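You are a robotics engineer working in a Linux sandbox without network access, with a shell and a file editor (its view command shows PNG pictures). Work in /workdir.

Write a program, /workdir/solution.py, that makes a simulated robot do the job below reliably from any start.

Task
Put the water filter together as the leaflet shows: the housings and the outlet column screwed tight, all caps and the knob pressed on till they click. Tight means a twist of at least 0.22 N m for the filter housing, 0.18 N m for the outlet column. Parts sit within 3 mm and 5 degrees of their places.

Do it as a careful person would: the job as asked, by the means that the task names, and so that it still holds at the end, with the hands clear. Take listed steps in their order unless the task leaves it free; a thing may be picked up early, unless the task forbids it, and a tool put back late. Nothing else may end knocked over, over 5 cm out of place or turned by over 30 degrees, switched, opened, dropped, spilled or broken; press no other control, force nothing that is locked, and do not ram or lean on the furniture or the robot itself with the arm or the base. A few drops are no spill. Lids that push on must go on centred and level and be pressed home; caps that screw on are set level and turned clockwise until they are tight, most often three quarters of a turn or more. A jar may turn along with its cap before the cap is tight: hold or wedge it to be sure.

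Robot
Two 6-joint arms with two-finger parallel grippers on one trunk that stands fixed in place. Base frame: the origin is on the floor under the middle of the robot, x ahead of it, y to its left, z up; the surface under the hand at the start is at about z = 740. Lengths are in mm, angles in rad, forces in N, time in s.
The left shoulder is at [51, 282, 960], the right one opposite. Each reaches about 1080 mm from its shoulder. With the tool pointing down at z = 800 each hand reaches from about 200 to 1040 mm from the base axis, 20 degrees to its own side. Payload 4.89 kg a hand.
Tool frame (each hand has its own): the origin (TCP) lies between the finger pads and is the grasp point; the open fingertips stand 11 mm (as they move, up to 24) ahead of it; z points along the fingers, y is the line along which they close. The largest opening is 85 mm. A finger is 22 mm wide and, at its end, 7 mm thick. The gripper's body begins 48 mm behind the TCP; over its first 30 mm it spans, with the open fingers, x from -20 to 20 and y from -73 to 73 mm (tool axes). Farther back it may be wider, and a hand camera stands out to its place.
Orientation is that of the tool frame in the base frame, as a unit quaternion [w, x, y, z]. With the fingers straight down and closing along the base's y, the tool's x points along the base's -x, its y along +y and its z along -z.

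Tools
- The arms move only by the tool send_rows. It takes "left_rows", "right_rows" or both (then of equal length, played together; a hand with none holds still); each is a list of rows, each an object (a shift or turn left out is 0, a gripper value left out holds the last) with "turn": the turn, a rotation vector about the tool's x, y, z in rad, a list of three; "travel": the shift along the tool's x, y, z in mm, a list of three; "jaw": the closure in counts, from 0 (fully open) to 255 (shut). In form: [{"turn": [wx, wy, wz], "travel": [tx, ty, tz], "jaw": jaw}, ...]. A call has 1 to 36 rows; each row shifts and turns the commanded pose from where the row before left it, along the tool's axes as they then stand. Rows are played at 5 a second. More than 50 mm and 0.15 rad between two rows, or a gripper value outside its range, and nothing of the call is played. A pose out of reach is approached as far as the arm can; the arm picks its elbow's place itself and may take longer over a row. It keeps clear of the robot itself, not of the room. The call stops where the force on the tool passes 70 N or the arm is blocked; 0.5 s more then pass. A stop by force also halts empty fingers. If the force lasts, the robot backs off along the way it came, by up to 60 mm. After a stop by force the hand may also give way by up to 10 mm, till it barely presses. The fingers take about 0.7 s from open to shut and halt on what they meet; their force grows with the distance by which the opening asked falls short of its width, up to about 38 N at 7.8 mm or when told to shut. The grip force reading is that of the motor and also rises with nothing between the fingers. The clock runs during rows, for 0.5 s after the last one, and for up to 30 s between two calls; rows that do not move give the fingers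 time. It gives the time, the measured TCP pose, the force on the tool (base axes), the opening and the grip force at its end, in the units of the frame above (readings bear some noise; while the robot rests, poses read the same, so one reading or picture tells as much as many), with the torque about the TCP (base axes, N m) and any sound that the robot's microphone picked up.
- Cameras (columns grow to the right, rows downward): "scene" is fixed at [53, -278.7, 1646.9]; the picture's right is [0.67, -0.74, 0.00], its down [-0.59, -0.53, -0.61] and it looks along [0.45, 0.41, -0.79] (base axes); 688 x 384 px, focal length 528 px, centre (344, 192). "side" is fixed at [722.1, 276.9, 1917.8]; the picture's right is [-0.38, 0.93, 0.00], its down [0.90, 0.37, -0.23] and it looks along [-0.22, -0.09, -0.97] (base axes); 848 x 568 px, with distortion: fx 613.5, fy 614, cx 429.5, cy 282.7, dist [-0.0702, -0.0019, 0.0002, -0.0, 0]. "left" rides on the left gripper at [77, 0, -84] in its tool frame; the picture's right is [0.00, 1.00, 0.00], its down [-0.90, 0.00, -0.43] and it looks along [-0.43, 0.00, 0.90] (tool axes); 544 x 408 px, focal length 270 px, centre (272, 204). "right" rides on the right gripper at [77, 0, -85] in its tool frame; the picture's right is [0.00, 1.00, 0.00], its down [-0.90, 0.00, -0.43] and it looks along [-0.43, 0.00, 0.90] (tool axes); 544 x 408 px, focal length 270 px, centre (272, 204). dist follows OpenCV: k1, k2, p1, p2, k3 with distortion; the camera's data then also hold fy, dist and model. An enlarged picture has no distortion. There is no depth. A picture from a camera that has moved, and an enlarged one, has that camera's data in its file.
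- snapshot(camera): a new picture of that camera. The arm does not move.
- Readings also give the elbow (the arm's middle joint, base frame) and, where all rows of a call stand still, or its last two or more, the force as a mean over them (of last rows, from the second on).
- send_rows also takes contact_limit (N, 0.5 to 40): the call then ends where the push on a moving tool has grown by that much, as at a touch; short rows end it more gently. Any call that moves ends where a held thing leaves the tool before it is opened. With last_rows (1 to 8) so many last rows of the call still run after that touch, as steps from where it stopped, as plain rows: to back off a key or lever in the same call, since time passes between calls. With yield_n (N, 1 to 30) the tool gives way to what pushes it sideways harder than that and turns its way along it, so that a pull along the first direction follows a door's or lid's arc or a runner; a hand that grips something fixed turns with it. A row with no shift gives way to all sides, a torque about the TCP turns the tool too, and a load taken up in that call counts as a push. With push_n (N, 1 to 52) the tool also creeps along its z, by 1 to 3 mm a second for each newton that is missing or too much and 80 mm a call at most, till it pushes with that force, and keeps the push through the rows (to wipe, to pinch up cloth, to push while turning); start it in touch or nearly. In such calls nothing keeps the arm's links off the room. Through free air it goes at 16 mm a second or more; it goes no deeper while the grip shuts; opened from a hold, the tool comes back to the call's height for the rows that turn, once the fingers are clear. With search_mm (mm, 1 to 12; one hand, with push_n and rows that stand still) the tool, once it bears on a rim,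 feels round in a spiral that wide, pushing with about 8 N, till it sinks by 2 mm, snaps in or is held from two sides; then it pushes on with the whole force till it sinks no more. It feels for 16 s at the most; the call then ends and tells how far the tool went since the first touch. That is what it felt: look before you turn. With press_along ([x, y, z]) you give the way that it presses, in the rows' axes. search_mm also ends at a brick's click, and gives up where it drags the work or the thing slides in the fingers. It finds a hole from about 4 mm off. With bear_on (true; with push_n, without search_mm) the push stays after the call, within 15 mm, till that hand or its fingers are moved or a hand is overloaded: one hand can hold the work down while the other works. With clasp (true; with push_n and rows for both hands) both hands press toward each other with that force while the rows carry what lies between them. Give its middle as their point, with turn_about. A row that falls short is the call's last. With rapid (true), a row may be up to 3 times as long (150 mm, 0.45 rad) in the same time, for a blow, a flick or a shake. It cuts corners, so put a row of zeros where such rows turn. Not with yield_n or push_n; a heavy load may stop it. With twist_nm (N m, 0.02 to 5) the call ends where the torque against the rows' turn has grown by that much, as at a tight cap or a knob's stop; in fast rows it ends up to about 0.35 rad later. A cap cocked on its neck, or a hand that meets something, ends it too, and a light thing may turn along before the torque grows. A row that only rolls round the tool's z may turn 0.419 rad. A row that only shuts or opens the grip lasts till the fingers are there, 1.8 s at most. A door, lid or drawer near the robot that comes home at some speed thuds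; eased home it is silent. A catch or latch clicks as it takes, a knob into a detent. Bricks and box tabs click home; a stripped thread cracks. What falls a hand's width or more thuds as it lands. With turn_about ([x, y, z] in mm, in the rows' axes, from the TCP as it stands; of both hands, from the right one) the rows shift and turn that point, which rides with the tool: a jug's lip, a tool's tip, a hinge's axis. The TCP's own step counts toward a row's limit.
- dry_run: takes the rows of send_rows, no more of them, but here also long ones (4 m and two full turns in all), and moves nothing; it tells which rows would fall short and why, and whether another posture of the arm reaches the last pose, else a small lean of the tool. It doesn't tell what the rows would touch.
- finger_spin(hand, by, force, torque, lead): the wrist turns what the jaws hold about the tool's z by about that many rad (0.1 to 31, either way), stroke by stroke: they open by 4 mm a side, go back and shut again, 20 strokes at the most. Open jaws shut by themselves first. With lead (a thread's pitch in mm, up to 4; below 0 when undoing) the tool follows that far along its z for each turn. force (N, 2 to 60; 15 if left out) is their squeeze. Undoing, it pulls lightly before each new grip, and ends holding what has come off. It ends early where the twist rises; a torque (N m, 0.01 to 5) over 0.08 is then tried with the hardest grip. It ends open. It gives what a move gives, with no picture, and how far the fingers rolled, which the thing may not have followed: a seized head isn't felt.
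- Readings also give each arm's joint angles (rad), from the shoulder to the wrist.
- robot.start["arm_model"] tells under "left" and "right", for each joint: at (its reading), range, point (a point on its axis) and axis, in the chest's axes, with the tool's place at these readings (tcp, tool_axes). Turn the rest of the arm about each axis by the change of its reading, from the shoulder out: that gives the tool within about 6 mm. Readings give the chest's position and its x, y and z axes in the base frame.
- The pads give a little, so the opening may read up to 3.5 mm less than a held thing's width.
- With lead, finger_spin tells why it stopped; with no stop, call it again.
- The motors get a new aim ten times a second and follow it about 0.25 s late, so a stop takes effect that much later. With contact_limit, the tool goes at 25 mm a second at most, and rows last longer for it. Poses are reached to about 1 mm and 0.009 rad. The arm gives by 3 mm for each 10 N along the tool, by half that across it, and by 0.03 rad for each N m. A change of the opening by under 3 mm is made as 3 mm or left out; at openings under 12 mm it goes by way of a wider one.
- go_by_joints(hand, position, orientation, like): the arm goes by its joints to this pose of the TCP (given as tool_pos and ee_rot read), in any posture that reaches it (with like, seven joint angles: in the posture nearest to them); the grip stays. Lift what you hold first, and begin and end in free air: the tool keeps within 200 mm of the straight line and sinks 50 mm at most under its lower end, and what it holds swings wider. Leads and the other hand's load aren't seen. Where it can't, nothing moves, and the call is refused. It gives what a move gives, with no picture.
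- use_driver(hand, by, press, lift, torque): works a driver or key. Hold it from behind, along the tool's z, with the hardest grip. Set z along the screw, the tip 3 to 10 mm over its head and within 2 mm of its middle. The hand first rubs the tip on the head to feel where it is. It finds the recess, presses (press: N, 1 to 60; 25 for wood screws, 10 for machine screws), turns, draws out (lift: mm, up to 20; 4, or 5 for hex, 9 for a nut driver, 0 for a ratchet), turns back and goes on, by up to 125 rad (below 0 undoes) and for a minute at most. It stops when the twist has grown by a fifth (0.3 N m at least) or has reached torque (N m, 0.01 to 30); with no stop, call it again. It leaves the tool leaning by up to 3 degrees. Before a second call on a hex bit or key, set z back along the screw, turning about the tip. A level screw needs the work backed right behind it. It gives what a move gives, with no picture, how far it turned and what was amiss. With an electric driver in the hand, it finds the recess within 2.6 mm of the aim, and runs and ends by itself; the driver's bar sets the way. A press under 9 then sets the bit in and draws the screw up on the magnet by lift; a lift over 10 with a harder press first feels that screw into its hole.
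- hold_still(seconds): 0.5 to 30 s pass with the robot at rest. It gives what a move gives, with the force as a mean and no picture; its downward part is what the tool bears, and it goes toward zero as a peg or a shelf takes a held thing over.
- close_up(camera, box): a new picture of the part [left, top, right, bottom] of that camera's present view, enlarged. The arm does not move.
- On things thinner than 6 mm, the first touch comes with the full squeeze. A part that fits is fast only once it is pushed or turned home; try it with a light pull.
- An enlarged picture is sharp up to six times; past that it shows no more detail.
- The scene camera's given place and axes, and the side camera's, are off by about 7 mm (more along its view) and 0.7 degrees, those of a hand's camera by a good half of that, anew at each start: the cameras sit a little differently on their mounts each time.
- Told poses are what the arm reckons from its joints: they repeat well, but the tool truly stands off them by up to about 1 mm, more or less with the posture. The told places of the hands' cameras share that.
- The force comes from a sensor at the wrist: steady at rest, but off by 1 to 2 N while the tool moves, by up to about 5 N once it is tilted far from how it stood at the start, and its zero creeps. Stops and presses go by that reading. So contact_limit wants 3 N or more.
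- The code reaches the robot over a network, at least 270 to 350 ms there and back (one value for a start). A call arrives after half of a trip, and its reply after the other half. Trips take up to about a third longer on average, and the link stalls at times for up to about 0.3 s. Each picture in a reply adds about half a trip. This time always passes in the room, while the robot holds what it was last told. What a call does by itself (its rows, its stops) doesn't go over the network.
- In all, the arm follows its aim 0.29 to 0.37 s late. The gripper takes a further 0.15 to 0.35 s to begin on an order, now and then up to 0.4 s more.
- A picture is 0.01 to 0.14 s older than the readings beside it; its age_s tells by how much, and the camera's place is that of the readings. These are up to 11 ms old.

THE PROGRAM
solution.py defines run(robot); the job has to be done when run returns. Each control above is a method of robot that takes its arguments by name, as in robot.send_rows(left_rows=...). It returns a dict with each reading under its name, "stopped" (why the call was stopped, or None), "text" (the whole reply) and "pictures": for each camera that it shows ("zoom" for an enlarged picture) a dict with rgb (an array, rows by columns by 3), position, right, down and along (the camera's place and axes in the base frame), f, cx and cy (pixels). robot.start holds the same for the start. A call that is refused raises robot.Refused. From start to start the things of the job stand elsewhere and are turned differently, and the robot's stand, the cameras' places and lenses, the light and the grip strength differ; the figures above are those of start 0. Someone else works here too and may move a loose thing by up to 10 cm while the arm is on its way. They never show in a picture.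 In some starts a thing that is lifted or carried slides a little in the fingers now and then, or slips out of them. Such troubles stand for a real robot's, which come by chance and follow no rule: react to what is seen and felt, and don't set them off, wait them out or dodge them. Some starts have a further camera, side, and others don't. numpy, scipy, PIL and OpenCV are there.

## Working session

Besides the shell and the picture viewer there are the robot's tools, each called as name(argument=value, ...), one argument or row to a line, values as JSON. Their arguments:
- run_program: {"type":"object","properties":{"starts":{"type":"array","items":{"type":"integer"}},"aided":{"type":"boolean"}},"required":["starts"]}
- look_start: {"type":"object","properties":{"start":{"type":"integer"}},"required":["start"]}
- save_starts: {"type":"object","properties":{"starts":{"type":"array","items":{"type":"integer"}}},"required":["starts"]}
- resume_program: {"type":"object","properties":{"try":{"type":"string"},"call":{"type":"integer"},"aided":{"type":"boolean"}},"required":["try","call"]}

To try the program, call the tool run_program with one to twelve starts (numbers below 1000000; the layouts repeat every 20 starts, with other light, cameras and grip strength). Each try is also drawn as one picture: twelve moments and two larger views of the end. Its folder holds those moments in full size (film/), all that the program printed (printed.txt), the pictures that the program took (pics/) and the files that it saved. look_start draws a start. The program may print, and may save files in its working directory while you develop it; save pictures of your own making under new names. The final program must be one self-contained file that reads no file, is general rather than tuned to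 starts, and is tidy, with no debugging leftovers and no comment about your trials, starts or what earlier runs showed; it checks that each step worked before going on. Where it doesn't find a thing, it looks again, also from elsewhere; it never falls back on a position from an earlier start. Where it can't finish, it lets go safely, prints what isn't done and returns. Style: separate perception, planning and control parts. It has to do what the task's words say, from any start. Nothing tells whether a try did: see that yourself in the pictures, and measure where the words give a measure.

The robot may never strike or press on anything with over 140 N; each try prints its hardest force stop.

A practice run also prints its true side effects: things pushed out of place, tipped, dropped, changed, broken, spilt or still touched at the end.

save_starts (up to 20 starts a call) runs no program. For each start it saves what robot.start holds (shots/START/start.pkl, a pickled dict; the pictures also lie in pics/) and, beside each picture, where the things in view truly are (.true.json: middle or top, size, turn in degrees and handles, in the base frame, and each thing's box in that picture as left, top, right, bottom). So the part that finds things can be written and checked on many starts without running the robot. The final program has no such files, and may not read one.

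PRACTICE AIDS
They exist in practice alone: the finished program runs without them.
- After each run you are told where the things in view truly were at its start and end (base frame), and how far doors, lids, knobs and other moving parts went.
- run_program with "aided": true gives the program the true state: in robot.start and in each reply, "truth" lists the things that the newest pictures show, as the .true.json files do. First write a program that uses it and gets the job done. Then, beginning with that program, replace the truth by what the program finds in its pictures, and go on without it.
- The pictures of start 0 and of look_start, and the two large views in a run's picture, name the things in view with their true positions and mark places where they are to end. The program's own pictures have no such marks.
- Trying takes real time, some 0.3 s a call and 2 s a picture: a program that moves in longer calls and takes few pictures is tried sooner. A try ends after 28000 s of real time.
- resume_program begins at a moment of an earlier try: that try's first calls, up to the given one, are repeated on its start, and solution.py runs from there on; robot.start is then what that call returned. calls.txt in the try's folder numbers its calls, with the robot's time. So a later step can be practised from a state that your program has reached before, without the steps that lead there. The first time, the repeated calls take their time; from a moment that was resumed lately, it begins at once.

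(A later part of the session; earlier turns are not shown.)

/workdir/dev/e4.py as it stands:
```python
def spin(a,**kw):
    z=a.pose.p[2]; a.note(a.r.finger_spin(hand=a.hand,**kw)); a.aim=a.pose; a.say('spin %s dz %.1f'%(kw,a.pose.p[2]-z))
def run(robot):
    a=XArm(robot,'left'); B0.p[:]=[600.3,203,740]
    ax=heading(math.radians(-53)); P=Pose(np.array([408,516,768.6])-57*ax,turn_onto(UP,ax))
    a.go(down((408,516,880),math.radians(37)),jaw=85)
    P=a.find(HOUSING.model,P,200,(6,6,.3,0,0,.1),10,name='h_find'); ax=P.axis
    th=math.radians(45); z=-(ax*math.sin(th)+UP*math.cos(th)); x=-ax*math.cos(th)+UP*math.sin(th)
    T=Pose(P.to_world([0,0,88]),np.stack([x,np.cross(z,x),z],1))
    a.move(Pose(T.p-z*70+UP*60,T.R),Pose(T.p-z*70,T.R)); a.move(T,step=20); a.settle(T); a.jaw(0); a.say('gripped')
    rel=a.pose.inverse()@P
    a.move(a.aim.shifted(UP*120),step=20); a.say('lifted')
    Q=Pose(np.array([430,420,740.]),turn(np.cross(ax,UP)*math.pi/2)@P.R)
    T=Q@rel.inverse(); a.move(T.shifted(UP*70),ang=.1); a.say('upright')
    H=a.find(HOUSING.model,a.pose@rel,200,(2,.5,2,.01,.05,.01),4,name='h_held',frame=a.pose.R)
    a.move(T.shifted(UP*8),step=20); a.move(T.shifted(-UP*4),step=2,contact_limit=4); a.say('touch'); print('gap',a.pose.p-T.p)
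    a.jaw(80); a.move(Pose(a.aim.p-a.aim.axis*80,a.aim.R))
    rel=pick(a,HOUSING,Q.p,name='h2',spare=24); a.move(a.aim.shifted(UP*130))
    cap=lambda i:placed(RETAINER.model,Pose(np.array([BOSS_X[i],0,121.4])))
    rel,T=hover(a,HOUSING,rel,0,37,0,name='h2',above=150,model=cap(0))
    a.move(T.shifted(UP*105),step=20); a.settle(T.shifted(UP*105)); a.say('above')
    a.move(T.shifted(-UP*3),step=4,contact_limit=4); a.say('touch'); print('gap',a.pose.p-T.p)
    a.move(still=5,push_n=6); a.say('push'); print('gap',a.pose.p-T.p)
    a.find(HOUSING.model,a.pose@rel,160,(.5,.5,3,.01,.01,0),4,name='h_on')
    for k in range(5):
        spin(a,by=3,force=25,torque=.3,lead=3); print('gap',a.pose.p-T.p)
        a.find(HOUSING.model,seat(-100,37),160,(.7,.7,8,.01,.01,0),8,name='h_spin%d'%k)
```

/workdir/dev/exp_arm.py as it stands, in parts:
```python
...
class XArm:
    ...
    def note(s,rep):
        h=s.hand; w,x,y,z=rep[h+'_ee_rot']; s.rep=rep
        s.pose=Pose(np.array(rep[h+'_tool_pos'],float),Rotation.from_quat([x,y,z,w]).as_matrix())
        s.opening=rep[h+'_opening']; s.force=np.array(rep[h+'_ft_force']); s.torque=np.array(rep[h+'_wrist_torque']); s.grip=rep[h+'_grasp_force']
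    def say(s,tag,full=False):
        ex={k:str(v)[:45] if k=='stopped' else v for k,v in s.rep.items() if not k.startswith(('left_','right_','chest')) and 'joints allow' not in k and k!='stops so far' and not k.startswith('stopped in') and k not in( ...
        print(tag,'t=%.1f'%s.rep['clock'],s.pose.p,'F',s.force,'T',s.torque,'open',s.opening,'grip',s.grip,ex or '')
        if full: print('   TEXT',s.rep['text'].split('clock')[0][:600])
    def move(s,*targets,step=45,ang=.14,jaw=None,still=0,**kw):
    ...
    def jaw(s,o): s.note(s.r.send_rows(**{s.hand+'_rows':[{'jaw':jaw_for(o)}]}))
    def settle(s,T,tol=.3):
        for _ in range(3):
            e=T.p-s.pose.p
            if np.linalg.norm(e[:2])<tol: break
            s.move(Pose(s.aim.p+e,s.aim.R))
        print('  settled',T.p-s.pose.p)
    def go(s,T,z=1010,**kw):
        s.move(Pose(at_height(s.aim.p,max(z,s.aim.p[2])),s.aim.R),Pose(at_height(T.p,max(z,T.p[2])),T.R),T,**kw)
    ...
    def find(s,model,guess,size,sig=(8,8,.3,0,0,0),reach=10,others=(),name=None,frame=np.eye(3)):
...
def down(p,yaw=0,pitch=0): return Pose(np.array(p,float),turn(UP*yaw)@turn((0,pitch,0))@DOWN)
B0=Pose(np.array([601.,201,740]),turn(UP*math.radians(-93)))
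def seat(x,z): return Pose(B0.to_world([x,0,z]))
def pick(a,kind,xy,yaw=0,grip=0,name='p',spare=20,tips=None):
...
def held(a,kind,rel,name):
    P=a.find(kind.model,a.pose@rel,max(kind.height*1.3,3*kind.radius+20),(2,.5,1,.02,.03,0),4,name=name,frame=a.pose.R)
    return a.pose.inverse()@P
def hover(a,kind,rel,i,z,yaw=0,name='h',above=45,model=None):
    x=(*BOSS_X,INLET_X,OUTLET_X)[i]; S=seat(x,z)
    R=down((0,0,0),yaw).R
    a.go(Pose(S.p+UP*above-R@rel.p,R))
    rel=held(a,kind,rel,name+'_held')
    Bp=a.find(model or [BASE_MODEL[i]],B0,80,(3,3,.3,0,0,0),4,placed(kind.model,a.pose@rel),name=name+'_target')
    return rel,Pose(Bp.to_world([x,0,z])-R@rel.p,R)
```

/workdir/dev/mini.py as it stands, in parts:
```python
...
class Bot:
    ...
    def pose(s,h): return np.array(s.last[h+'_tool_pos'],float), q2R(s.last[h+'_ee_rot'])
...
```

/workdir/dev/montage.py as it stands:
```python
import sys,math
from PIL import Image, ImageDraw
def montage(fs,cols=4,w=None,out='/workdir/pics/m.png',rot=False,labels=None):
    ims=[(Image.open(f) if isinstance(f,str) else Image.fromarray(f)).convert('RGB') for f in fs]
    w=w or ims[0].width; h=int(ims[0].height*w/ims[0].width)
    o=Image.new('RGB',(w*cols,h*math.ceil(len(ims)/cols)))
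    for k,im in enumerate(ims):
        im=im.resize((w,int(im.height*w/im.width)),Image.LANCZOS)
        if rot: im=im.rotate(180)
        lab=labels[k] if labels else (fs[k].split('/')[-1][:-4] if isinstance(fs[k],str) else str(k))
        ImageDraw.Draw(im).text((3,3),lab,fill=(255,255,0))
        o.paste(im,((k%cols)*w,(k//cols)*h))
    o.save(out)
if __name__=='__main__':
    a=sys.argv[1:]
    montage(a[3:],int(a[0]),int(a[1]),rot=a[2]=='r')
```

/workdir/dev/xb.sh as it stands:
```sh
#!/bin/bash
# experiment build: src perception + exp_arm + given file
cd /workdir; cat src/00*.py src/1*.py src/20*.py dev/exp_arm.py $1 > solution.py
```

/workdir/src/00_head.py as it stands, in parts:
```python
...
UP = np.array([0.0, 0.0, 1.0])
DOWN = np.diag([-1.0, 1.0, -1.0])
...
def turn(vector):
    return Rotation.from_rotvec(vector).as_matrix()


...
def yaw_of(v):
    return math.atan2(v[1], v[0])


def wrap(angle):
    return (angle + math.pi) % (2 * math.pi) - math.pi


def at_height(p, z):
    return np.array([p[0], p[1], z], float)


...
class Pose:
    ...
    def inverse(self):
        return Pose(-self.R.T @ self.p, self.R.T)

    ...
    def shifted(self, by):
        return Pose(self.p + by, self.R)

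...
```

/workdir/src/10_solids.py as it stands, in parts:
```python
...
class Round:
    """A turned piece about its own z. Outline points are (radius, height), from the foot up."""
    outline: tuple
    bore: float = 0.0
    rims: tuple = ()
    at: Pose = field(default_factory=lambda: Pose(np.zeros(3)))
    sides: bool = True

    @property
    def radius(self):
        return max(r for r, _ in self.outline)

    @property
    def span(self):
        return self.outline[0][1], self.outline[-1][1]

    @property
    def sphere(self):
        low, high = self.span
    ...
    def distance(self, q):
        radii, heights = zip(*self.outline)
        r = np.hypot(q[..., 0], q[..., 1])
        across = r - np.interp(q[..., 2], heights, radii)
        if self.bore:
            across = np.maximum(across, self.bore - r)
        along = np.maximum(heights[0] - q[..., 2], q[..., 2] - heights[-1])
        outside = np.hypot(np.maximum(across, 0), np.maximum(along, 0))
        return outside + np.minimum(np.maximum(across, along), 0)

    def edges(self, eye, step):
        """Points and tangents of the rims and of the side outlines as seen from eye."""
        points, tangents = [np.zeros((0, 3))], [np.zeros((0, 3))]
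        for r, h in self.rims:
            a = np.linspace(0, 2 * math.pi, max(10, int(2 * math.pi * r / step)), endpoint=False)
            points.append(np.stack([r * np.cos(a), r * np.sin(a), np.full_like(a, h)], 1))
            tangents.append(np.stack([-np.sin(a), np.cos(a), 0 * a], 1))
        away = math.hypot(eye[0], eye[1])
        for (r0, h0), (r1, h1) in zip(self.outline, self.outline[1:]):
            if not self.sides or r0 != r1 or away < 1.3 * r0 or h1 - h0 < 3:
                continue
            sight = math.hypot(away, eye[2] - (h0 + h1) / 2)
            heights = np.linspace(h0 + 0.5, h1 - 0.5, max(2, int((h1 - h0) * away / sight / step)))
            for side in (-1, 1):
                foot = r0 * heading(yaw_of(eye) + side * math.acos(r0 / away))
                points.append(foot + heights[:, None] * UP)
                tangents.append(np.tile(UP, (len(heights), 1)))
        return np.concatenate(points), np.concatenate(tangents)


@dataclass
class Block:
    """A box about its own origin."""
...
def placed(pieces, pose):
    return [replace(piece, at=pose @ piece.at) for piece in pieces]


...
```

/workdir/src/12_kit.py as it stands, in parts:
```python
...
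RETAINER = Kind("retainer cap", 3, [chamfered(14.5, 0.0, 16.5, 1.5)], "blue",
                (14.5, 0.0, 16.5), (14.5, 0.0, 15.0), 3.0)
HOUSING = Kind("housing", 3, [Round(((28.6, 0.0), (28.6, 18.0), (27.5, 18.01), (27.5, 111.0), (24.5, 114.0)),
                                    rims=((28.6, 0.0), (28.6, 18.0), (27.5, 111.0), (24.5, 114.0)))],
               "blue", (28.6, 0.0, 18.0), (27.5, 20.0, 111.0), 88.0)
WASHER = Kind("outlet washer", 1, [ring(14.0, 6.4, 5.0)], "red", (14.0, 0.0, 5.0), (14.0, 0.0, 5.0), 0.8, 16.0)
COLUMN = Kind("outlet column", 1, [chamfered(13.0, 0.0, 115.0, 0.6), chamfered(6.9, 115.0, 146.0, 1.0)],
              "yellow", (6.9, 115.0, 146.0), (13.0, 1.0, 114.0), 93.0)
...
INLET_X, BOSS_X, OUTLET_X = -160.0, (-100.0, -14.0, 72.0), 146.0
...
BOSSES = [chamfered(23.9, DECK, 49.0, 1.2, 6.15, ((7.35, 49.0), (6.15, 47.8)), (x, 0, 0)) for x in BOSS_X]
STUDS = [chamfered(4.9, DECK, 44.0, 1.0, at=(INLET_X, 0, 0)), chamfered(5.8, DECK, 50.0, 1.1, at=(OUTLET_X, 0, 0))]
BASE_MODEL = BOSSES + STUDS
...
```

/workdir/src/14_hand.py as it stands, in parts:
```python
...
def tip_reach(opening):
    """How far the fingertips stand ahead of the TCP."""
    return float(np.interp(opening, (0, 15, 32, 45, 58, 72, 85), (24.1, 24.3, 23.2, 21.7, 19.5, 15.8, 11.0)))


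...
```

View /workdir/pics/m.png

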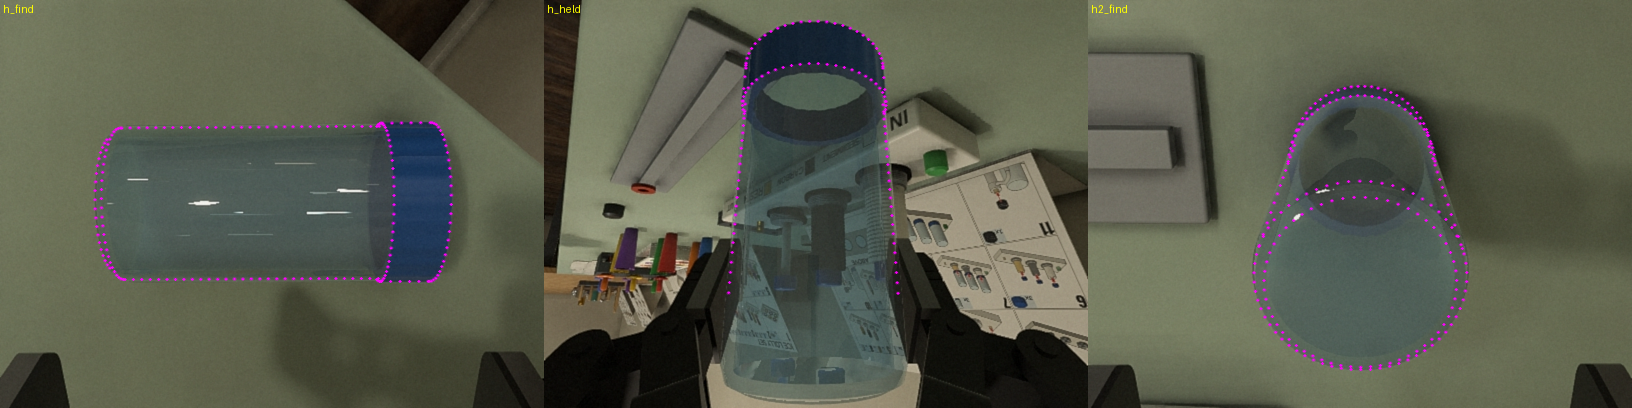

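```bash
cd /workdir; cat > dev/e5.py <<'EOF'
def spin(a,**kw):
    z=a.pose.p[2]; a.note(a.r.finger_spin(hand=a.hand,**kw)); a.aim=a.pose; a.say('spin %s dz %.1f'%(kw,a.pose.p[2]-z))
def run(robot):
    a=XArm(robot,'left'); B0.p[:]=[600.3,203,740]
    rel=Pose(np.array([0,0,107.5]),DOWN.T)
    rel=held(a,HOUSING,rel,'h0')
    for k in range(3):
        a.move(a.aim.shifted(UP*43),step=15); a.say('up'); held(a,HOUSING,rel,'h%d'%(k+1))
    if a.opening<40: return
    cap=lambda i:placed(RETAINER.model,Pose(np.array([BOSS_X[i],0,121.4])))
    rel,T=hover(a,HOUSING,rel,0,37,0,name='h2',above=150,model=cap(0)); a.say('hover')
    if a.opening<40: return
    a.move(T.shifted(UP*105),step=20); a.settle(T.shifted(UP*105)); a.say('above')
    a.move(T.shifted(-UP*3),step=4,contact_limit=4); a.say('touch'); print('gap',a.pose.p-T.p)
    a.move(still=5,push_n=6); a.say('push'); print('gap',a.pose.p-T.p)
    a.find(HOUSING.model,a.pose@rel,160,(.5,.5,3,.01,.01,0),4,name='h_on')
    for k in range(4):
        spin(a,by=3,force=25,torque=.3,lead=3); print('gap',a.pose.p-T.p)
        a.find(HOUSING.model,seat(-100,37),160,(.7,.7,8,.01,.01,0),8,name='h_spin%d'%k)
EOF
dev/xb.sh dev/e5.py
```

```text
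(no output)
```

resume_program(
  try="012_start0",
  call=306,
  aided=true,
)

```text
start 0: the program ran to its end; ended at 632 s after 25 calls; force stops 0; side effects: none; picture: runs/013_start0/film.png
truly, at the start (base frame, mm): filter base middle [601.0, 201.0, 764.0], turned -93.0 degrees; housing seal middle [423.0, 315.0, 758.0], turned -91.0 degrees; riser pipe middle [580.0, -19.0, 798.0], turned -97.0 degrees; sediment cartridge middle [500.0, 402.0, 776.0], turned -151.0 degrees; housing seal middle [422.0, 227.0, 758.0], turned -91.0 degrees; riser pipe middle [625.0, -25.0, 798.0], turned -97.0 degrees; carbon cartridge middle [377.0, 402.0, 776.0], turned -26.0 degrees; housing seal middle [421.0, 139.0, 758.0], turned -91.0 degrees; riser pipe middle [669.0, -30.0, 798.0], turned -97.0 degrees; resin cartridge middle [655.0, 647.0, 776.0], turned 54.0 degrees; outlet washer middle [421.0, 72.0, 758.0], turned -91.0 degrees; filter spout middle [836.0, -128.0, 760.0], turned 60.0 degrees; retainer cap middle [695.0, 91.0, 748.0], turned -136.0 degrees; filter housing middle [408.0, 516.0, 769.0], turned -53.0 degrees; retainer cap middle [484.0, -5.0, 748.0], turned 131.0 degrees; filter housing middle [563.0, 621.0, 769.0], turned -74.0 degrees
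truly, at the end (base frame, mm): filter base middle [600.0, 203.0, 764.0], turned -93.0 degrees; housing seal middle [606.0, 303.0, 774.0], turned -98.0 degrees; sediment cartridge middle [606.0, 302.0, 825.0], turned -151.0 degrees; housing seal middle [602.0, 216.0, 774.0], turned -93.0 degrees; carbon cartridge middle [601.0, 216.0, 825.0], turned -26.0 degrees; housing seal middle [597.0, 131.0, 774.0], turned -92.0 degrees; riser pipe middle [597.0, 131.0, 824.0], turned -96.0 degrees; resin cartridge middle [655.0, 647.0, 776.0], turned 54.0 degrees; outlet washer middle [421.0, 72.0, 758.0], turned -91.0 degrees; filter spout middle [836.0, -128.0, 760.0], turned 60.0 degrees; retainer cap middle [601.0, 217.0, 870.0], turned -50.0 degrees; filter housing middle [605.0, 303.0, 836.0], turned 160.0 degrees; retainer cap middle [605.0, 302.0, 870.0], turned 131.0 degrees; filter housing middle [563.0, 621.0, 769.0], turned -74.0 degrees; retainer cap middle [597.0, 131.0, 870.0], turned -102.0 degrees; filter housing middle [707.0, 513.0, 769.0], turned -34.0 degrees
 
  fit h1 [430.28 421.04 844.06] d [-0.18  0.46  0.85] axis [ 0.42  0.05 57.3 ] sup 0.60 341
up t=522.9 [430.8 420.8 993.8] F [ 0.1 -0.3 -1.3] T [ 0.04  0.03 -0.02] open 56.6 grip 37.4 
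  fit h2 [430.6  421.25 886.29] d [ 0.04  0.46 -0.62] axis [ 0.58  0.   57.3 ] sup 0.61 345
up t=525.2 [ 430.4  420.7 1036.7] F [-0.3 -0.6 -1.7] T [ 0.08 -0.03 -0.01] open 56.6 grip 37.2 
  fit h3 [430.34 421.34 930.52] d [0.17 0.65 0.71] axis [ 0.28 -0.16 57.3 ] sup 0.58 340
  fit h2_held [605.13 304.06 925.59] d [-0.13  0.68 -0.62] axis [ 0.51  0.14 57.3 ] sup 0.57 346
  fit h2_target [599.77 202.93 740.  ] d [-0.53 -0.07 -0.  ] axis [-0.   0.  57.3] sup 0.88 25
hover t=528.2 [ 605.5  303.6 1033.1] F [-0.5  0.  -1.4] T [-0.01 -0.04 -0.01] open 56.6 grip 37.4 
  settled [ 0.34  0.22 -0.29]
above t=534.6 [604.6 301.9 989.8] F [ 0.2 -0.6 -1.4] T [ 0.11  0.03 -0.02] open 56.6 grip 37.4 
touch t=541.1 [605.2 302.4 890.9] F [ 0.4 -0.2  0.4] T [0.05 0.02 0.01] open 56.6 grip 37.4 {'stopped': 'stopped in row 28 (left hand): the force on t'}
gap [0.26 0.28 6.39]
push t=543.1 [605.2 302.4 890.9] F [-1.   0.2  4.8] T [0.03 0.04 0.01] open 56.6 grip 37.9 
gap [0.26 0.28 6.39]
  fit h_on [604.98 303.01 783.41] d [ 0.14 -0.06  0.01] axis [ 0.67 -0.   57.3 ] sup 0.57 329
spin {'by': 3, 'force': 25, 'torque': 0.3, 'lead': 3} dz -0.9 t=561.4 [605.1 302.1 890. ] F [-0.3 -0.3  0.3] T [ 0.05 -0.03 -0.01] open 71.0 grip 0.1 {'fingers rolled': 3.002, 'strokes': 3}
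gap [ 0.16 -0.02  5.49]
  fit h_spin0 [605.55 301.74 777.94] d [ 0.01 -1.12  0.94] axis [-0.23  0.31 57.3 ] sup 0.54 340
spin {'by': 3, 'force': 25, 'torque': 0.3, 'lead': 3} dz -0.5 t=579.8 [605.1 302.1 889.5] F [-0.1 -0.5 -0.3] T [ 0.08 -0.01  0.  ] open 69.8 grip 0.0 {'fingers rolled': 3.002, 'strokes': 3}
gap [ 0.16 -0.02  4.99]
  fit h_spin1 [605.8  306.26 776.74] d [ 0.26  3.4  -0.26] axis [-0.13 -0.82 57.29] sup 0.39 354
spin {'by': 3, 'force': 25, 'torque': 0.3, 'lead': 3} dz -0.1 t=605.6 [605.2 302.1 889.4] F [ 0.3 -0.3  0. ] T [ 0.06  0.05 -0.02] open 71.4 grip 0.0 {'fingers rolled': 3.002, 'strokes': 3}
gap [ 0.26 -0.02  4.89]
  fit h_spin2 [605.78 304.18 777.21] d [0.25 1.32 0.21] axis [-0.03  0.16 57.3 ] sup 0.48 345
spin {'by': 3, 'force': 25, 'torque': 0.3, 'lead': 3} dz -0.4 t=631.1 [605.1 302.2 889. ] F [-0.1 -0.4 -0.1] T [ 0.05  0.   -0.02] open 71.4 grip 0.1 {'fingers rolled': 3.002, 'strokes': 3}
gap [0.16 0.08 4.49]
  fit h_spin3 [604.86 305.86 776.61] d [-0.68  3.   -0.39] axis [ 0.12 -0.43 57.3 ] sup 0.38 352
```

```bash
cd /workdir; tail -12 runs/013_start0/calls.txt | tr '\n' ';'; cat > dev/e6.py <<'EOF'
def run(robot):
    a=XArm(robot,'left'); B0.p[:]=[600.3,203,740]
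    print(a.rep['text'][:200])
    for stroke in range(4):
        for k in range(5):
            a.move(Pose(a.aim.p,a.aim.R@turn((0,0,.5))),ang=.25,push_n=5,twist_nm=.45); print('turn',stroke,k,a.pose.p,round(yaw_of(a.pose.R[:,0]),2),a.force,a.torque,str(a.rep['stopped'])[:150],a.rep.get('heard',''))
            if a.rep['stopped']: break
        else:
            a.jaw(68); a.move(Pose(a.aim.p,a.aim.R@turn((0,0,-2.5))),ang=.41); a.jaw(0); continue
        break
    a.move(still=4); a.say('rest'); a.jaw(68); a.move(a.aim.shifted(UP*5)); a.find(HOUSING.model,seat(-100,38),160,(.3,.3,8,.001,.001,0),8,name='h_end')
    a.note(robot.finger_spin(hand='left',by=1,force=25,torque=.3,lead=3)); print(a.rep['text'].split('left_tool')[0]); a.say('spin')
EOF
dev/xb.sh dev/e6.py
```

```text
320 534.6 s send_rows;321 541.1 s send_rows;322 543.1 s send_rows;323 543.5 s close_up;324 561.4 s finger_spin;325 561.8 s close_up;326 579.8 s finger_spin;327 580.1 s close_up;328 605.6 s finger_spin;329 606.0 s close_up;330 631.1 s finger_spin;331 631.5 s close_up;
```

resume_program(
  try="013_start0",
  call=322,
  aided=true,
)

```text
start 0: the program ran to its end; ended at 610 s after 37 calls; force stops 0; side effects: none; picture: runs/014_start0/film.png
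truly, at the start (base frame, mm): filter base middle [601.0, 201.0, 764.0], turned -93.0 degrees; housing seal middle [423.0, 315.0, 758.0], turned -91.0 degrees; riser pipe middle [580.0, -19.0, 798.0], turned -97.0 degrees; sediment cartridge middle [500.0, 402.0, 776.0], turned -151.0 degrees; housing seal middle [422.0, 227.0, 758.0], turned -91.0 degrees; riser pipe middle [625.0, -25.0, 798.0], turned -97.0 degrees; carbon cartridge middle [377.0, 402.0, 776.0], turned -26.0 degrees; housing seal middle [421.0, 139.0, 758.0], turned -91.0 degrees; riser pipe middle [669.0, -30.0, 798.0], turned -97.0 degrees; resin cartridge middle [655.0, 647.0, 776.0], turned 54.0 degrees; outlet washer middle [421.0, 72.0, 758.0], turned -91.0 degrees; filter spout middle [836.0, -128.0, 760.0], turned 60.0 degrees; retainer cap middle [695.0, 91.0, 748.0], turned -136.0 degrees; filter housing middle [408.0, 516.0, 769.0], turned -53.0 degrees; retainer cap middle [484.0, -5.0, 748.0], turned 131.0 degrees; filter housing middle [563.0, 621.0, 769.0], turned -74.0 degrees
truly, at the end (base frame, mm): filter base middle [600.0, 203.0, 764.0], turned -93.0 degrees; housing seal middle [605.0, 303.0, 774.0], turned -98.0 degrees; sediment cartridge middle [606.0, 302.0, 825.0], turned -151.0 degrees; housing seal middle [602.0, 216.0, 774.0], turned -93.0 degrees; carbon cartridge middle [601.0, 216.0, 825.0], turned -26.0 degrees; housing seal middle [597.0, 131.0, 774.0], turned -92.0 degrees; riser pipe middle [597.0, 131.0, 824.0], turned -96.0 degrees; resin cartridge middle [655.0, 647.0, 776.0], turned 54.0 degrees; outlet washer middle [421.0, 72.0, 758.0], turned -91.0 degrees; filter spout middle [836.0, -128.0, 760.0], turned 60.0 degrees; retainer cap middle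 [601.0, 217.0, 870.0], turned -50.0 degrees; filter housing middle [605.0, 303.0, 837.0], turned -143.0 degrees; retainer cap middle [605.0, 303.0, 870.0], turned 131.0 degrees; filter housing middle [563.0, 621.0, 769.0], turned -74.0 degrees; retainer cap middle [597.0, 131.0, 870.0], turned -102.0 degrees; filter housing middle [707.0, 513.0, 769.0], turned -34.0 degrees
clock: 543.1
left_tool_pos: [605.1, 302.3, 891.0]
left_ee_rot: [-0.002, 0.0, 1.0, 0.0]
left_ft_force: [-1.0, 0.2, 4.8]
left_mean force: [-0.74, 0.25, 4.19]
left_wrist_torque: [0.03, 0.04, 0.01]
left_o
turn 0 0 [605.  302.2 890.9] 2.65 [-0.4 -0.7  2.7] [0.13 0.   0.02] None 
turn 0 1 [604.9 302.1 890.7] 2.14 [-0.5 -0.2  3. ] [0.06 0.01 0.02] None 
turn 0 2 [604.9 302.1 890.5] 1.65 [-0.5 -0.2  3. ] [ 0.06 -0.02  0.02] None 
turn 0 3 [604.9 302.1 890.2] 1.14 [-0.3  0.1  2.4] [0.01 0.03 0.04] None 
turn 0 4 [604.8 302.2 890. ] 0.64 [ 0.3 -0.1  3. ] [0.04 0.12 0.02] None 
turn 1 0 [604.7 302.4 888.5] 2.65 [-1.6  0.   6.7] [0.08 0.1  0.03] None 
turn 1 1 [604.8 302.5 888.5] 2.14 [-1.4  0.1  4.6] [0.05 0.03 0.03] None 
turn 1 2 [604.9 302.5 888.3] 1.64 [-1.1 -0.4  4.4] [0.09 0.09 0.03] None 
turn 1 3 [605.  302.5 888.2] 1.14 [-1.   0.1  4.4] [0.02 0.09 0.03] None 
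turn 1 4 [605.1 302.5 888. ] 0.64 [-1.5 -0.7  5.4] [0.08 0.02 0.01] None 
turn 2 0 [604.9 302.2 886.1] 2.64 [-0.9 -0.1  4.8] [0.02 0.04 0.02] None 
turn 2 1 [604.9 302.2 886. ] 2.14 [-0.9 -0.6  4.8] [0.1  0.07 0.03] None 
turn 2 2 [604.9 302.1 885.8] 1.65 [-0.9 -0.4  5.1] [0.05 0.07 0.02] None 
turn 2 3 [604.8 302.1 885.6] 1.14 [-0.8 -0.1  3.2] [ 0.03 -0.04  0.03] None 
turn 2 4 [604.9 302.1 885.6] 0.64 [-0.8  0.3  3. ] [ 0.   -0.04  0.03] None 
turn 3 0 [604.8 302.4 884.7] 2.65 [-1.1  0.1  4.3] [ 0.03 -0.01  0.04] None 
turn 3 1 [604.9 302.4 884.5] 2.15 [-0.6  0.2  5.5] [0.   0.09 0.03] None 
turn 3 2 [604.9 302.5 884.4] 1.65 [-1.  -0.7  4.7] [0.12 0.02 0.03] None 
turn 3 3 [605.  302.5 884.2] 1.15 [-0.7 -0.2  5. ] [0.03 0.08 0.03] None 
turn 3 4 [605.1 302.4 884. ] 0.65 [-1.1 -0.2  5.5] [0.05 0.02 0.02] None 
rest t=599.6 [605.  302.5 882.6] F [ 0.5 -0.4 -0.1] T [ 0.07  0.07 -0.01] open 56.9 grip 37.3 
  fit h_end [605.77 302.88 778.01] d [0.24 0.01 0.01] axis [ 0.02  0.   57.3 ] sup 0.49 339
clock: 610.1

spin t=610.1 [605.1 302.3 887.6] F [-0.1  0.1 -0.5] T [-0.01  0.   -0.01] open 71.0 grip 0.1 {'fingers rolled': 0.995, 'strokes': 1}
```

```bash
cd /workdir; tail -2 runs/014_start0/calls.txt | tr '\n' ';'; cat > dev/e7.py <<'EOF'
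def spin(a,**kw):
    z=a.pose.p[2]; a.note(a.r.finger_spin(hand=a.hand,**kw)); a.aim=a.pose; a.say('spin %s dz %.1f'%(kw,a.pose.p[2]-z))
def twist(a,ang,lim,step=.06):
    y0=yaw_of(a.pose.R[:,0]); a.move(Pose(a.aim.p,a.aim.R@turn((0,0,ang))),ang=step,twist_nm=lim); a.say('twist turned %.2f'%wrap(y0-yaw_of(a.pose.R[:,0])))
def run(robot):
    a=XArm(robot,'left'); B0.p[:]=[600.3,203,740]
    for k in range(3):
        spin(a,by=8,force=25,torque=.3,lead=2.3); print(a.rep['stopped'])
        if a.rep['stopped']: break
    a.find(HOUSING.model,seat(-100,37),160,(.3,.3,8,.001,.001,0),8,name='h_end')
    a.jaw(0); a.say('grip'); twist(a,.6,.3); a.move(still=3); a.say('rest'); twist(a,.3,.15); a.move(still=3); a.say('rest')
    a.jaw(70); a.move(a.aim.shifted(UP*60))
    # washer
    yaw=-math.pi/2; P=Pose(np.array([421,72,756.]))
    a.go(down(P.p+UP*70,yaw),jaw=45); P=a.find(WASHER.model,P,70,name='w_find')
    T=down(at_height(P.p,756-1+tip_reach(28)),yaw); a.move(T,step=20); a.settle(T)
    for o in (31,27,24): a.jaw(o); a.say('jaw%d'%o)
    rel=a.pose.inverse()@P; a.move(a.aim.shifted(UP*50),step=10); a.say('lifted'); held(a,WASHER,rel,'w_lift')
    rel,T=hover(a,WASHER,rel,4,32,yaw+math.pi,name='w',above=60)
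    a.move(T.shifted(UP*22),step=20); a.settle(T.shifted(UP*22)); a.say('above')
    a.move(T,step=2,contact_limit=3); a.say('touch'); print('gap',a.pose.p-T.p)
    a.jaw(38); a.move(a.aim.shifted(UP*50)); a.find(WASHER.model,seat(OUTLET_X,32),70,(.5,.5,8,.02,.02,0),8,placed(STUDS,B0),name='w_done')
EOF
dev/xb.sh dev/e7.py
```

```text
358 602.8 s close_up;359 610.1 s finger_spin;
```

resume_program(
  try="014_start0",
  call=359,
  aided=true,
)

```text
start 0: the program ran to its end; ended at 709 s after 31 calls; force stops 0; side effects: none; picture: runs/015_start0/film.png
truly, at the start (base frame, mm): filter base middle [601.0, 201.0, 764.0], turned -93.0 degrees; housing seal middle [423.0, 315.0, 758.0], turned -91.0 degrees; riser pipe middle [580.0, -19.0, 798.0], turned -97.0 degrees; sediment cartridge middle [500.0, 402.0, 776.0], turned -151.0 degrees; housing seal middle [422.0, 227.0, 758.0], turned -91.0 degrees; riser pipe middle [625.0, -25.0, 798.0], turned -97.0 degrees; carbon cartridge middle [377.0, 402.0, 776.0], turned -26.0 degrees; housing seal middle [421.0, 139.0, 758.0], turned -91.0 degrees; riser pipe middle [669.0, -30.0, 798.0], turned -97.0 degrees; resin cartridge middle [655.0, 647.0, 776.0], turned 54.0 degrees; outlet washer middle [421.0, 72.0, 758.0], turned -91.0 degrees; filter spout middle [836.0, -128.0, 760.0], turned 60.0 degrees; retainer cap middle [695.0, 91.0, 748.0], turned -136.0 degrees; filter housing middle [408.0, 516.0, 769.0], turned -53.0 degrees; retainer cap middle [484.0, -5.0, 748.0], turned 131.0 degrees; filter housing middle [563.0, 621.0, 769.0], turned -74.0 degrees
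truly, at the end (base frame, mm): filter base middle [599.0, 203.0, 764.0], turned -92.0 degrees; housing seal middle [604.0, 303.0, 774.0], turned -98.0 degrees; sediment cartridge middle [604.0, 303.0, 825.0], turned -150.0 degrees; housing seal middle [601.0, 216.0, 774.0], turned -92.0 degrees; carbon cartridge middle [600.0, 216.0, 825.0], turned -26.0 degrees; housing seal middle [597.0, 131.0, 774.0], turned -91.0 degrees; riser pipe middle [596.0, 131.0, 824.0], turned -96.0 degrees; resin cartridge middle [655.0, 647.0, 776.0], turned 54.0 degrees; outlet washer middle [595.0, 54.0, 787.0], turned 80.0 degrees; filter spout middle [836.0, -128.0, 760.0], turned 60.0 degrees; retainer cap middle [600.0, 217.0, 870.0], turned -50.0 degrees; filter housing middle [603.0, 303.0, 834.0], turned 121.0 degrees; retainer cap middle [604.0, 303.0, 870.0], turned 132.0 degrees; filter housing middle [563.0, 621.0, 769.0], turned -74.0 degrees; retainer cap middle [596.0, 131.0, 870.0], turned -101.0 degrees; filter housing middle [707.0, 513.0, 769.0], turned -34.0 degrees
spin {'by': 8, 'force': 25, 'torque': 0.3, 'lead': 2.3} dz -1.5 t=658.9 [604.7 302.7 886.1] F [0.3 0.7 0.2] T [-0.08  0.06 -0.01] open 71.0 grip 0.0 {'stopped': 'the twist at the wrist rose to the torque ask', 'fingers rolled': 7.854, 'strokes': 6}
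the twist at the wrist rose to the torque asked for
  fit h_end [604.71 302.64 776.87] d [-0.82 -0.22 -0.13] axis [-0.05  0.   57.3 ] sup 0.44 347
grip t=661.9 [604.6 302.8 886.2] F [-1.  -0.1  2.5] T [0.47 0.43 0.28] open 56.9 grip 37.9 
twist turned 0.10 t=663.4 [604.8 302.9 886.1] F [ 2.7  0.8 -0.1] T [-0.48 -0.08 -0.46] open 56.9 grip 37.0 {'stopped': 'stopped in row 4 (left hand): the torque grew'}
rest t=665.0 [604.3 302.9 886.1] F [-3.3  0.8  2.3] T [0.41 0.18 0.13] open 56.9 grip 37.0 
twist turned 0.02 t=666.3 [604.3 302.8 886.1] F [-1.7  0.8  0. ] T [-0.44 -0.21 -0.5 ] open 56.6 grip 36.1 {'stopped': 'stopped in row 3 (left hand): the torque grew'}
rest t=667.9 [604.2 302.9 886.1] F [-1.1  0.5 -0.2] T [-0.68 -0.35 -0.17] open 56.6 grip 36.5 
  fit w_find [420.75  71.77 756.  ] d [-0.25 -0.23 -0.  ] axis [ 0.   0.  57.3] sup 0.97 299
  settled [-0.25  0.27 -0.94]
jaw31 t=683.5 [420.9  71.5 779.4] F [0.  0.3 0.3] T [-0.03  0.   -0.02] open 30.8 grip 0.0 
jaw27 t=685.3 [420.9  71.5 779.4] F [0.3 0.2 0.3] T [-0.01  0.05 -0.01] open 26.9 grip 0.7 
jaw24 t=686.9 [420.9  71.5 779.4] F [0.2 0.5 0.1] T [-0.05  0.04 -0.02] open 25.0 grip 3.4 
lifted t=688.9 [420.7  71.6 829.3] F [-0.1  0.2 -0.2] T [ 0.   -0.02 -0.04] open 25.0 grip 3.6 
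  fit w_lift [420.87  69.66 803.  ] d [ 0.32 -2.21 -2.9 ] axis [-0.59  1.82 57.27] sup 0.70 270
  fit w_held [595.91  60.3  828.85] d [-0.13  3.07 -2.75] axis [-0.15 -1.57 57.28] sup 0.69 268
  fit w_target [600.76 203.05 740.11] d [0.46 0.05 0.11] axis [-0.   0.  57.3] sup 0.62 135
  settled [ 0.46  0.26 -0.13]
above t=703.4 [592.6  54.2 820.4] F [ 0.1 -0.1  0.1] T [ 0.02  0.02 -0.02] open 25.0 grip 2.9 
touch t=705.5 [594.4  54.7 812.2] F [0.3 0.4 0.1] T [-0.06  0.03  0.01] open 25.0 grip 3.3 {'stopped': 'stopped in row 6 (left hand): the force on th'}
gap [ 1.34  0.24 13.93]
  fit w_done [594.55  58.28 775.65] d [1.89 1.08 3.65] axis [ 0.17  0.11 57.3 ] sup 0.39 242
```

```bash
cd /workdir
cd runs/015_start0; python ../../dev/montage.py 3 544 n h_end.png w_find.png w_lift.png w_held.png w_target.png w_done.png; tail -32 calls.txt | tr '\n' ';'
```

```text
359 610.1 s finger_spin;360 658.9 s finger_spin;361 659.3 s close_up;362 661.9 s send_rows;363 663.4 s send_rows;364 665.0 s send_rows;365 666.3 s send_rows;366 667.9 s send_rows;367 669.5 s send_rows;368 670.9 s send_rows;369 676.1 s send_rows;370 676.5 s close_up;371 678.3 s send_rows;372 679.6 s send_rows;373 680.8 s send_rows;374 681.9 s send_rows;375 683.5 s send_rows;376 685.3 s send_rows;377 686.9 s send_rows;378 688.9 s send_rows;379 689.3 s close_up;380 697.0 s send_rows;381 697.4 s close_up;382 698.1 s close_up;383 699.7 s send_rows;384 700.9 s send_rows;385 702.1 s send_rows;386 703.4 s send_rows;387 705.5 s send_rows;388 707.1 s send_rows;389 708.6 s send_rows;390 709.0 s close_up;
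```

View /workdir/pics/m.png

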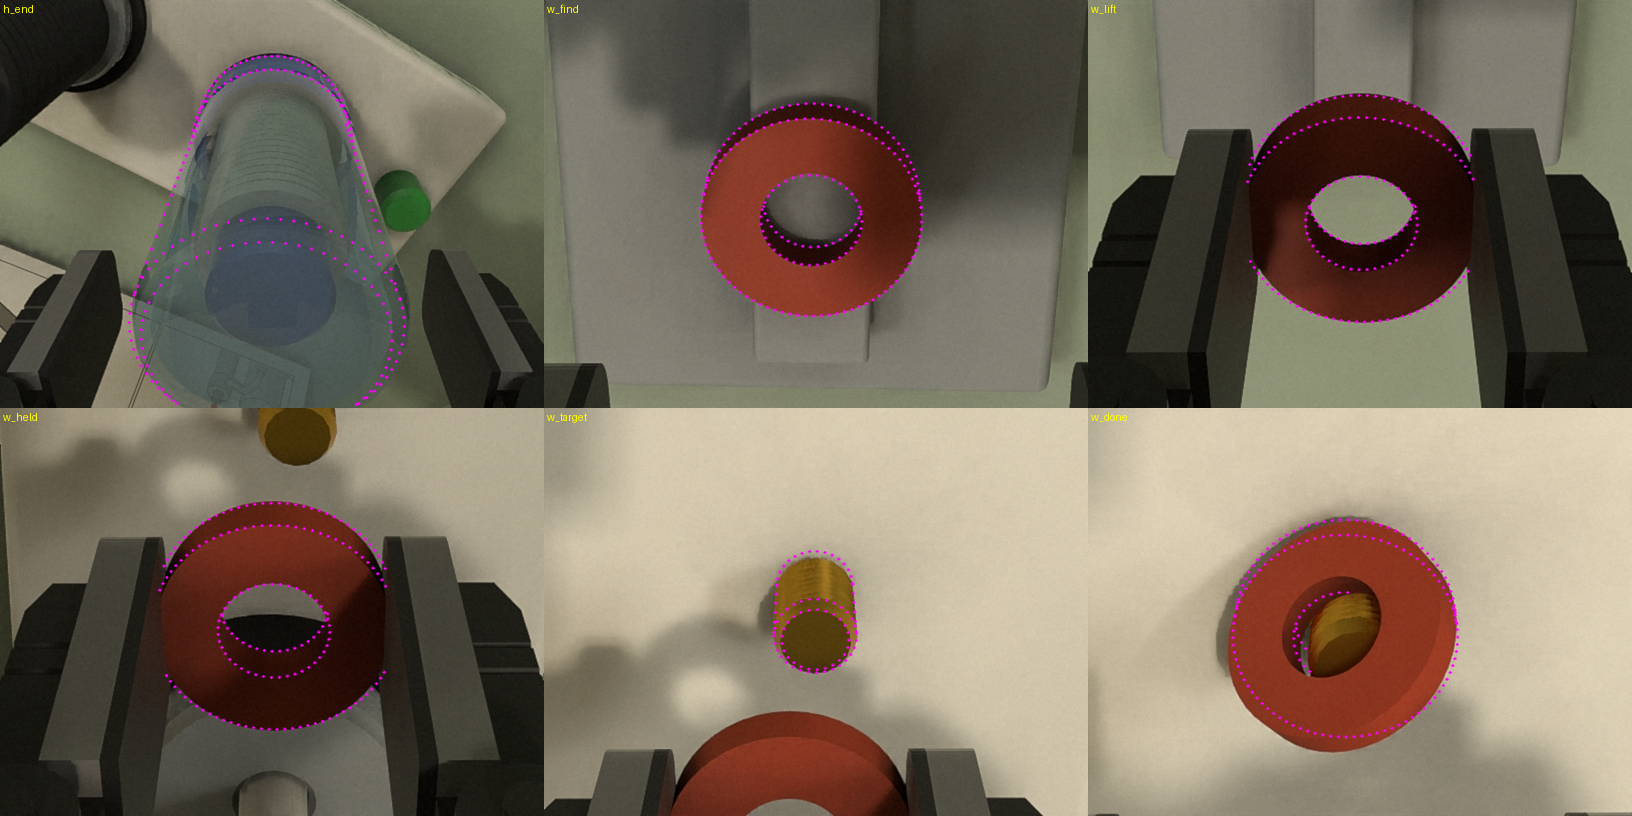

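```bash
cd /workdir; python - <<'EOF'
import re
s=open('src/10_solids.py').read()
s=s.replace('''    sides: bool = True

    @property
    def radius''','''    sides: bool = True
    squash: float = 1.0

    @property
    def radius''')
s=s.replace('r = np.hypot(q[..., 0], q[..., 1])','r = np.hypot(q[..., 0], q[..., 1] / self.squash)')
s=s.replace('''        return np.concatenate(points), np.concatenate(tangents)


@dataclass
class Block''','''        scale = np.array([1.0, self.squash, 1.0])
        return np.concatenate(points) * scale, np.concatenate(tangents) * scale


@dataclass
class Block''')
s=s.replace('"""A turned piece about its own z. Outline points are (radius, height), from the foot up."""','''"""A turned piece about its own z. Outline points are (radius, height), from the foot up.

    rims are the circles that show as edges; squash narrows a soft piece along its y.
    """''')
open('src/10_solids.py','w').write(s)
EOF
sed -i 's/chamfered(5.8, DECK, 50.0/chamfered(5.8, DECK, 49.0/' src/12_kit.py
cat > dev/e8.py <<'EOF'
def spin(a,**kw):
    z=a.pose.p[2]; a.note(a.r.finger_spin(hand=a.hand,**kw)); a.aim=a.pose; a.say('spin %s dz %.1f'%(kw,a.pose.p[2]-z))
def run(robot):
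    a=XArm(robot,'left'); B0.p[:]=[600.3,203,740]
    W=replace(WASHER,model=[replace(WASHER.model[0],squash=25/28)])
    rel=Pose(np.array([0,0,23.4]),DOWN.T); rel=held(a,W,rel,'w_lift'); print(rel.p)
    rel,T=hover(a,W,rel,4,32,-math.pi/2,name='w',above=60); print(rel.p)
    a.move(T.shifted(UP*22),step=20); a.settle(T.shifted(UP*22)); a.say('above')
    a.move(T.shifted(UP*1.5),step=2,contact_limit=3); a.say('touch'); print('gap',a.pose.p-T.p)
    a.jaw(38); a.move(a.aim.shifted(UP*50)); a.find(WASHER.model,seat(OUTLET_X,32),70,(.5,.5,8,.02,.02,0),8,placed(STUDS,B0),name='w_done')
    rel=pick(a,COLUMN,(650,-130),0,name='col'); a.move(a.aim.shifted(UP*130),step=20)
    rel,T=hover(a,COLUMN,rel,4,37,0,name='col',above=60)
    a.move(T.shifted(UP*17),step=20); a.settle(T.shifted(UP*17)); a.say('above')
    a.move(T.shifted(-UP*3),step=2,contact_limit=4); a.say('touch'); print('gap',a.pose.p-T.p)
    a.move(still=5,push_n=6); a.say('push'); print('gap',a.pose.p-T.p)
    for k in range(5):
        spin(a,by=7,force=25,torque=.25,lead=1.5); print('gap',a.pose.p-T.p)
        a.find(COLUMN.model,seat(OUTLET_X,38),200,(.7,.7,8,.005,.005,0),8,name='col_spin%d'%k)
        if a.rep['stopped']: break
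EOF
dev/xb.sh dev/e8.py
```

```text
(no output)
```

resume_program(
  try="015_start0",
  call=378,
  aided=true,
)

```text
start 0: the program ran to its end; ended at 882 s after 39 calls; force stops 0; side effects: none; picture: runs/016_start0/film.png
truly, at the start (base frame, mm): filter base middle [601.0, 201.0, 764.0], turned -93.0 degrees; housing seal middle [423.0, 315.0, 758.0], turned -91.0 degrees; riser pipe middle [580.0, -19.0, 798.0], turned -97.0 degrees; sediment cartridge middle [500.0, 402.0, 776.0], turned -151.0 degrees; housing seal middle [422.0, 227.0, 758.0], turned -91.0 degrees; riser pipe middle [625.0, -25.0, 798.0], turned -97.0 degrees; carbon cartridge middle [377.0, 402.0, 776.0], turned -26.0 degrees; housing seal middle [421.0, 139.0, 758.0], turned -91.0 degrees; riser pipe middle [669.0, -30.0, 798.0], turned -97.0 degrees; resin cartridge middle [655.0, 647.0, 776.0], turned 54.0 degrees; outlet washer middle [421.0, 72.0, 758.0], turned -91.0 degrees; filter spout middle [836.0, -128.0, 760.0], turned 60.0 degrees; retainer cap middle [695.0, 91.0, 748.0], turned -136.0 degrees; filter housing middle [408.0, 516.0, 769.0], turned -53.0 degrees; retainer cap middle [484.0, -5.0, 748.0], turned 131.0 degrees; filter housing middle [563.0, 621.0, 769.0], turned -74.0 degrees
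truly, at the end (base frame, mm): filter base middle [599.0, 203.0, 764.0], turned -92.0 degrees; housing seal middle [604.0, 303.0, 774.0], turned -98.0 degrees; sediment cartridge middle [604.0, 303.0, 825.0], turned -150.0 degrees; housing seal middle [600.0, 216.0, 774.0], turned -92.0 degrees; carbon cartridge middle [600.0, 216.0, 825.0], turned -26.0 degrees; housing seal middle [597.0, 132.0, 774.0], turned -91.0 degrees; riser pipe middle [596.0, 131.0, 824.0], turned -96.0 degrees; resin cartridge middle [655.0, 647.0, 776.0], turned 54.0 degrees; outlet washer middle [593.0, 58.0, 774.0], turned 144.0 degrees; filter spout middle [836.0, -128.0, 760.0], turned 60.0 degrees; retainer cap middle [600.0, 217.0, 870.0], turned -50.0 degrees; filter housing middle [603.0, 303.0, 834.0], turned 121.0 degrees; retainer cap middle [603.0, 303.0, 870.0], turned 132.0 degrees; filter housing middle [563.0, 621.0, 769.0], turned -74.0 degrees; retainer cap middle [596.0, 131.0, 870.0], turned -101.0 degrees; filter housing middle [707.0, 513.0, 769.0], turned -34.0 degrees
axis [ 0.   0.  57.3] sup 0.72 193
  settled [-0.03  0.45  0.38]
gripped t=717.1 [ 650.6 -130.9  856.8] F [ 0.  -0.4  0.2] T [ 0.02  0.07 -0.01] open 26.9 grip 37.7 
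lifted t=718.8 [ 650.8 -130.8  917.1] F [-0.2 -0.5 -2. ] T [ 0.09 -0.01 -0.03] open 26.9 grip 38.0 
  fit col_held [592.61  57.27 837.91] d [-0.4  -0.01  0.82] axis [-0.01  0.06 57.3 ] sup 0.84 186
  fit col_target [600.71 200.75 739.95] d [ 0.41 -2.25 -0.05] axis [-0.   0.  57.3] sup 0.26 88
  settled [-0.14 -0.06 -0.56]
above t=729.0 [593.5  54.9 910.1] F [1.  2.5 8.6] T [ 0.4  -0.07 -0.02] open 26.9 grip 38.0 
touch t=730.3 [593.3  54.5 910.1] F [1.6 1.2 0.6] T [ 0.15  0.01 -0.01] open 26.9 grip 36.9 {'stopped': 'stopped in row 3 (left hand): the force on th'}
gap [-0.06 -0.34 17.56]
push t=732.3 [592.1  54.4 910.2] F [2.2 1.1 4.4] T [ 0.22 -0.04 -0.02] open 26.9 grip 37.9 
gap [-1.26 -0.44 17.66]
spin {'by': 7, 'force': 25, 'torque': 0.25, 'lead': 1.5} dz -6.1 t=762.6 [593.2  57.6 904.1] F [ 0.3 -0.8 -0.4] T [ 0.12  0.05 -0.01] open 40.6 grip 0.0 {'fingers rolled': 6.999, 'strokes': 4}
gap [-0.16  2.76 11.56]
  fit col_spin0 [592.57  58.78 783.11] d [-0.09  1.58  5.11] axis [ 0.16 -0.1  57.3 ] sup 0.81 209
spin {'by': 7, 'force': 25, 'torque': 0.25, 'lead': 1.5} dz -1.7 t=794.8 [592.9  57.3 902.4] F [ 0.1 -0.3 -0.1] T [0.06 0.03 0.  ] open 41.0 grip 0.0 {'fingers rolled': 6.999, 'strokes': 4}
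gap [-0.46  2.46  9.86]
  fit col_spin1 [592.88  58.04 778.61] d [0.22 0.84 0.61] axis [ 0.05 -0.17 57.3 ] sup 0.61 225
spin {'by': 7, 'force': 25, 'torque': 0.25, 'lead': 1.5} dz -1.4 t=827.1 [592.7  57.9 901. ] F [-0.1 -0.9 -0.1] T [ 0.13  0.01 -0.02] open 41.0 grip 0.1 {'fingers rolled': 6.999, 'strokes': 4}
gap [-0.66  3.06  8.46]
  fit col_spin2 [593.66  58.88 780.31] d [1.   1.68 2.31] axis [-0.    0.12 57.3 ] sup 0.87 228
spin {'by': 7, 'force': 25, 'torque': 0.25, 'lead': 1.5} dz -1.4 t=858.6 [593.5  58.4 899.6] F [ 0.  -0.1 -0.2] T [ 0.04  0.01 -0.01] open 41.0 grip 0.0 {'fingers rolled': 6.999, 'strokes': 3}
gap [0.14 3.56 7.06]
  fit col_spin3 [593.64  58.14 777.6 ] d [ 0.98  0.94 -0.4 ] axis [-0.17 -0.05 57.3 ] sup 0.77 228
spin {'by': 7, 'force': 25, 'torque': 0.25, 'lead': 1.5} dz 0.9 t=881.7 [593.4  58.  900.5] F [ 0.5  0.2 -0.3] T [-0.02  0.1   0.  ] open 41.0 grip 0.1 {'stopped': 'the twist at the wrist rose to the torque ask', 'fingers rolled': 0.157, 'strokes': 2}
gap [0.04 3.16 7.96]
  fit col_spin4 [592.48  57.81 776.9 ] d [-0.17  0.61 -1.1 ] axis [ 0.19  0.18 57.3 ] sup 0.79 229
```

```bash
cd /workdir/runs/016_start0; head -12 printed.txt | cut -c1-200; python ../../dev/montage.py 3 544 n w_held.png w_target.png w_done.png col_target.png col_held.png col_spin4.png; tail -1 calls.txt
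```

```text
  fit w_lift [420.56  72.75 807.09] d [-0.04  1.15  1.19] axis [ 0.24 -0.57 57.3 ] sup 0.60 345
[ 1.15 -0.02 22.21]
  fit w_held [593.01  58.88 832.17] d [-0.17  2.49  0.49] axis [ 0.51 -1.99 57.26] sup 0.70 341
  fit w_target [601.03 204.34 740.19] d [0.73 1.34 0.19] axis [-0.   0.  57.3] sup 0.62 133
[ 3.64 -0.2  21.72]
  settled [ 0.19 -0.8  -0.99]
above t=699.5 [593.4  55.7 816.9] F [ 0.3 -0.2  0.6] T [ 0.04  0.06 -0.02] open 25.0 grip 2.6 
touch t=701.1 [593.6  55.3 814.1] F [ 0.6 -0.2  0.2] T [ 0.03  0.09 -0.01] open 25.0 grip 3.2 {'stopped': 'stopped in row 4 (left hand): the force on th'}
gap [ 0.01  0.4  20.19]
  fit w_done [596.83  59.47 765.81] d [ 4.17  2.27 -6.19] axis [ 1.07  0.45 57.29] sup 0.24 235
  fit col_find [ 650.47 -130.55  740.39] d [ 0.47 -0.55  0.39] axis [ 0.   0.  57.3] sup 0.72 193
  settled [-0.03  0.45  0.38]
417 882.1 s close_up
```

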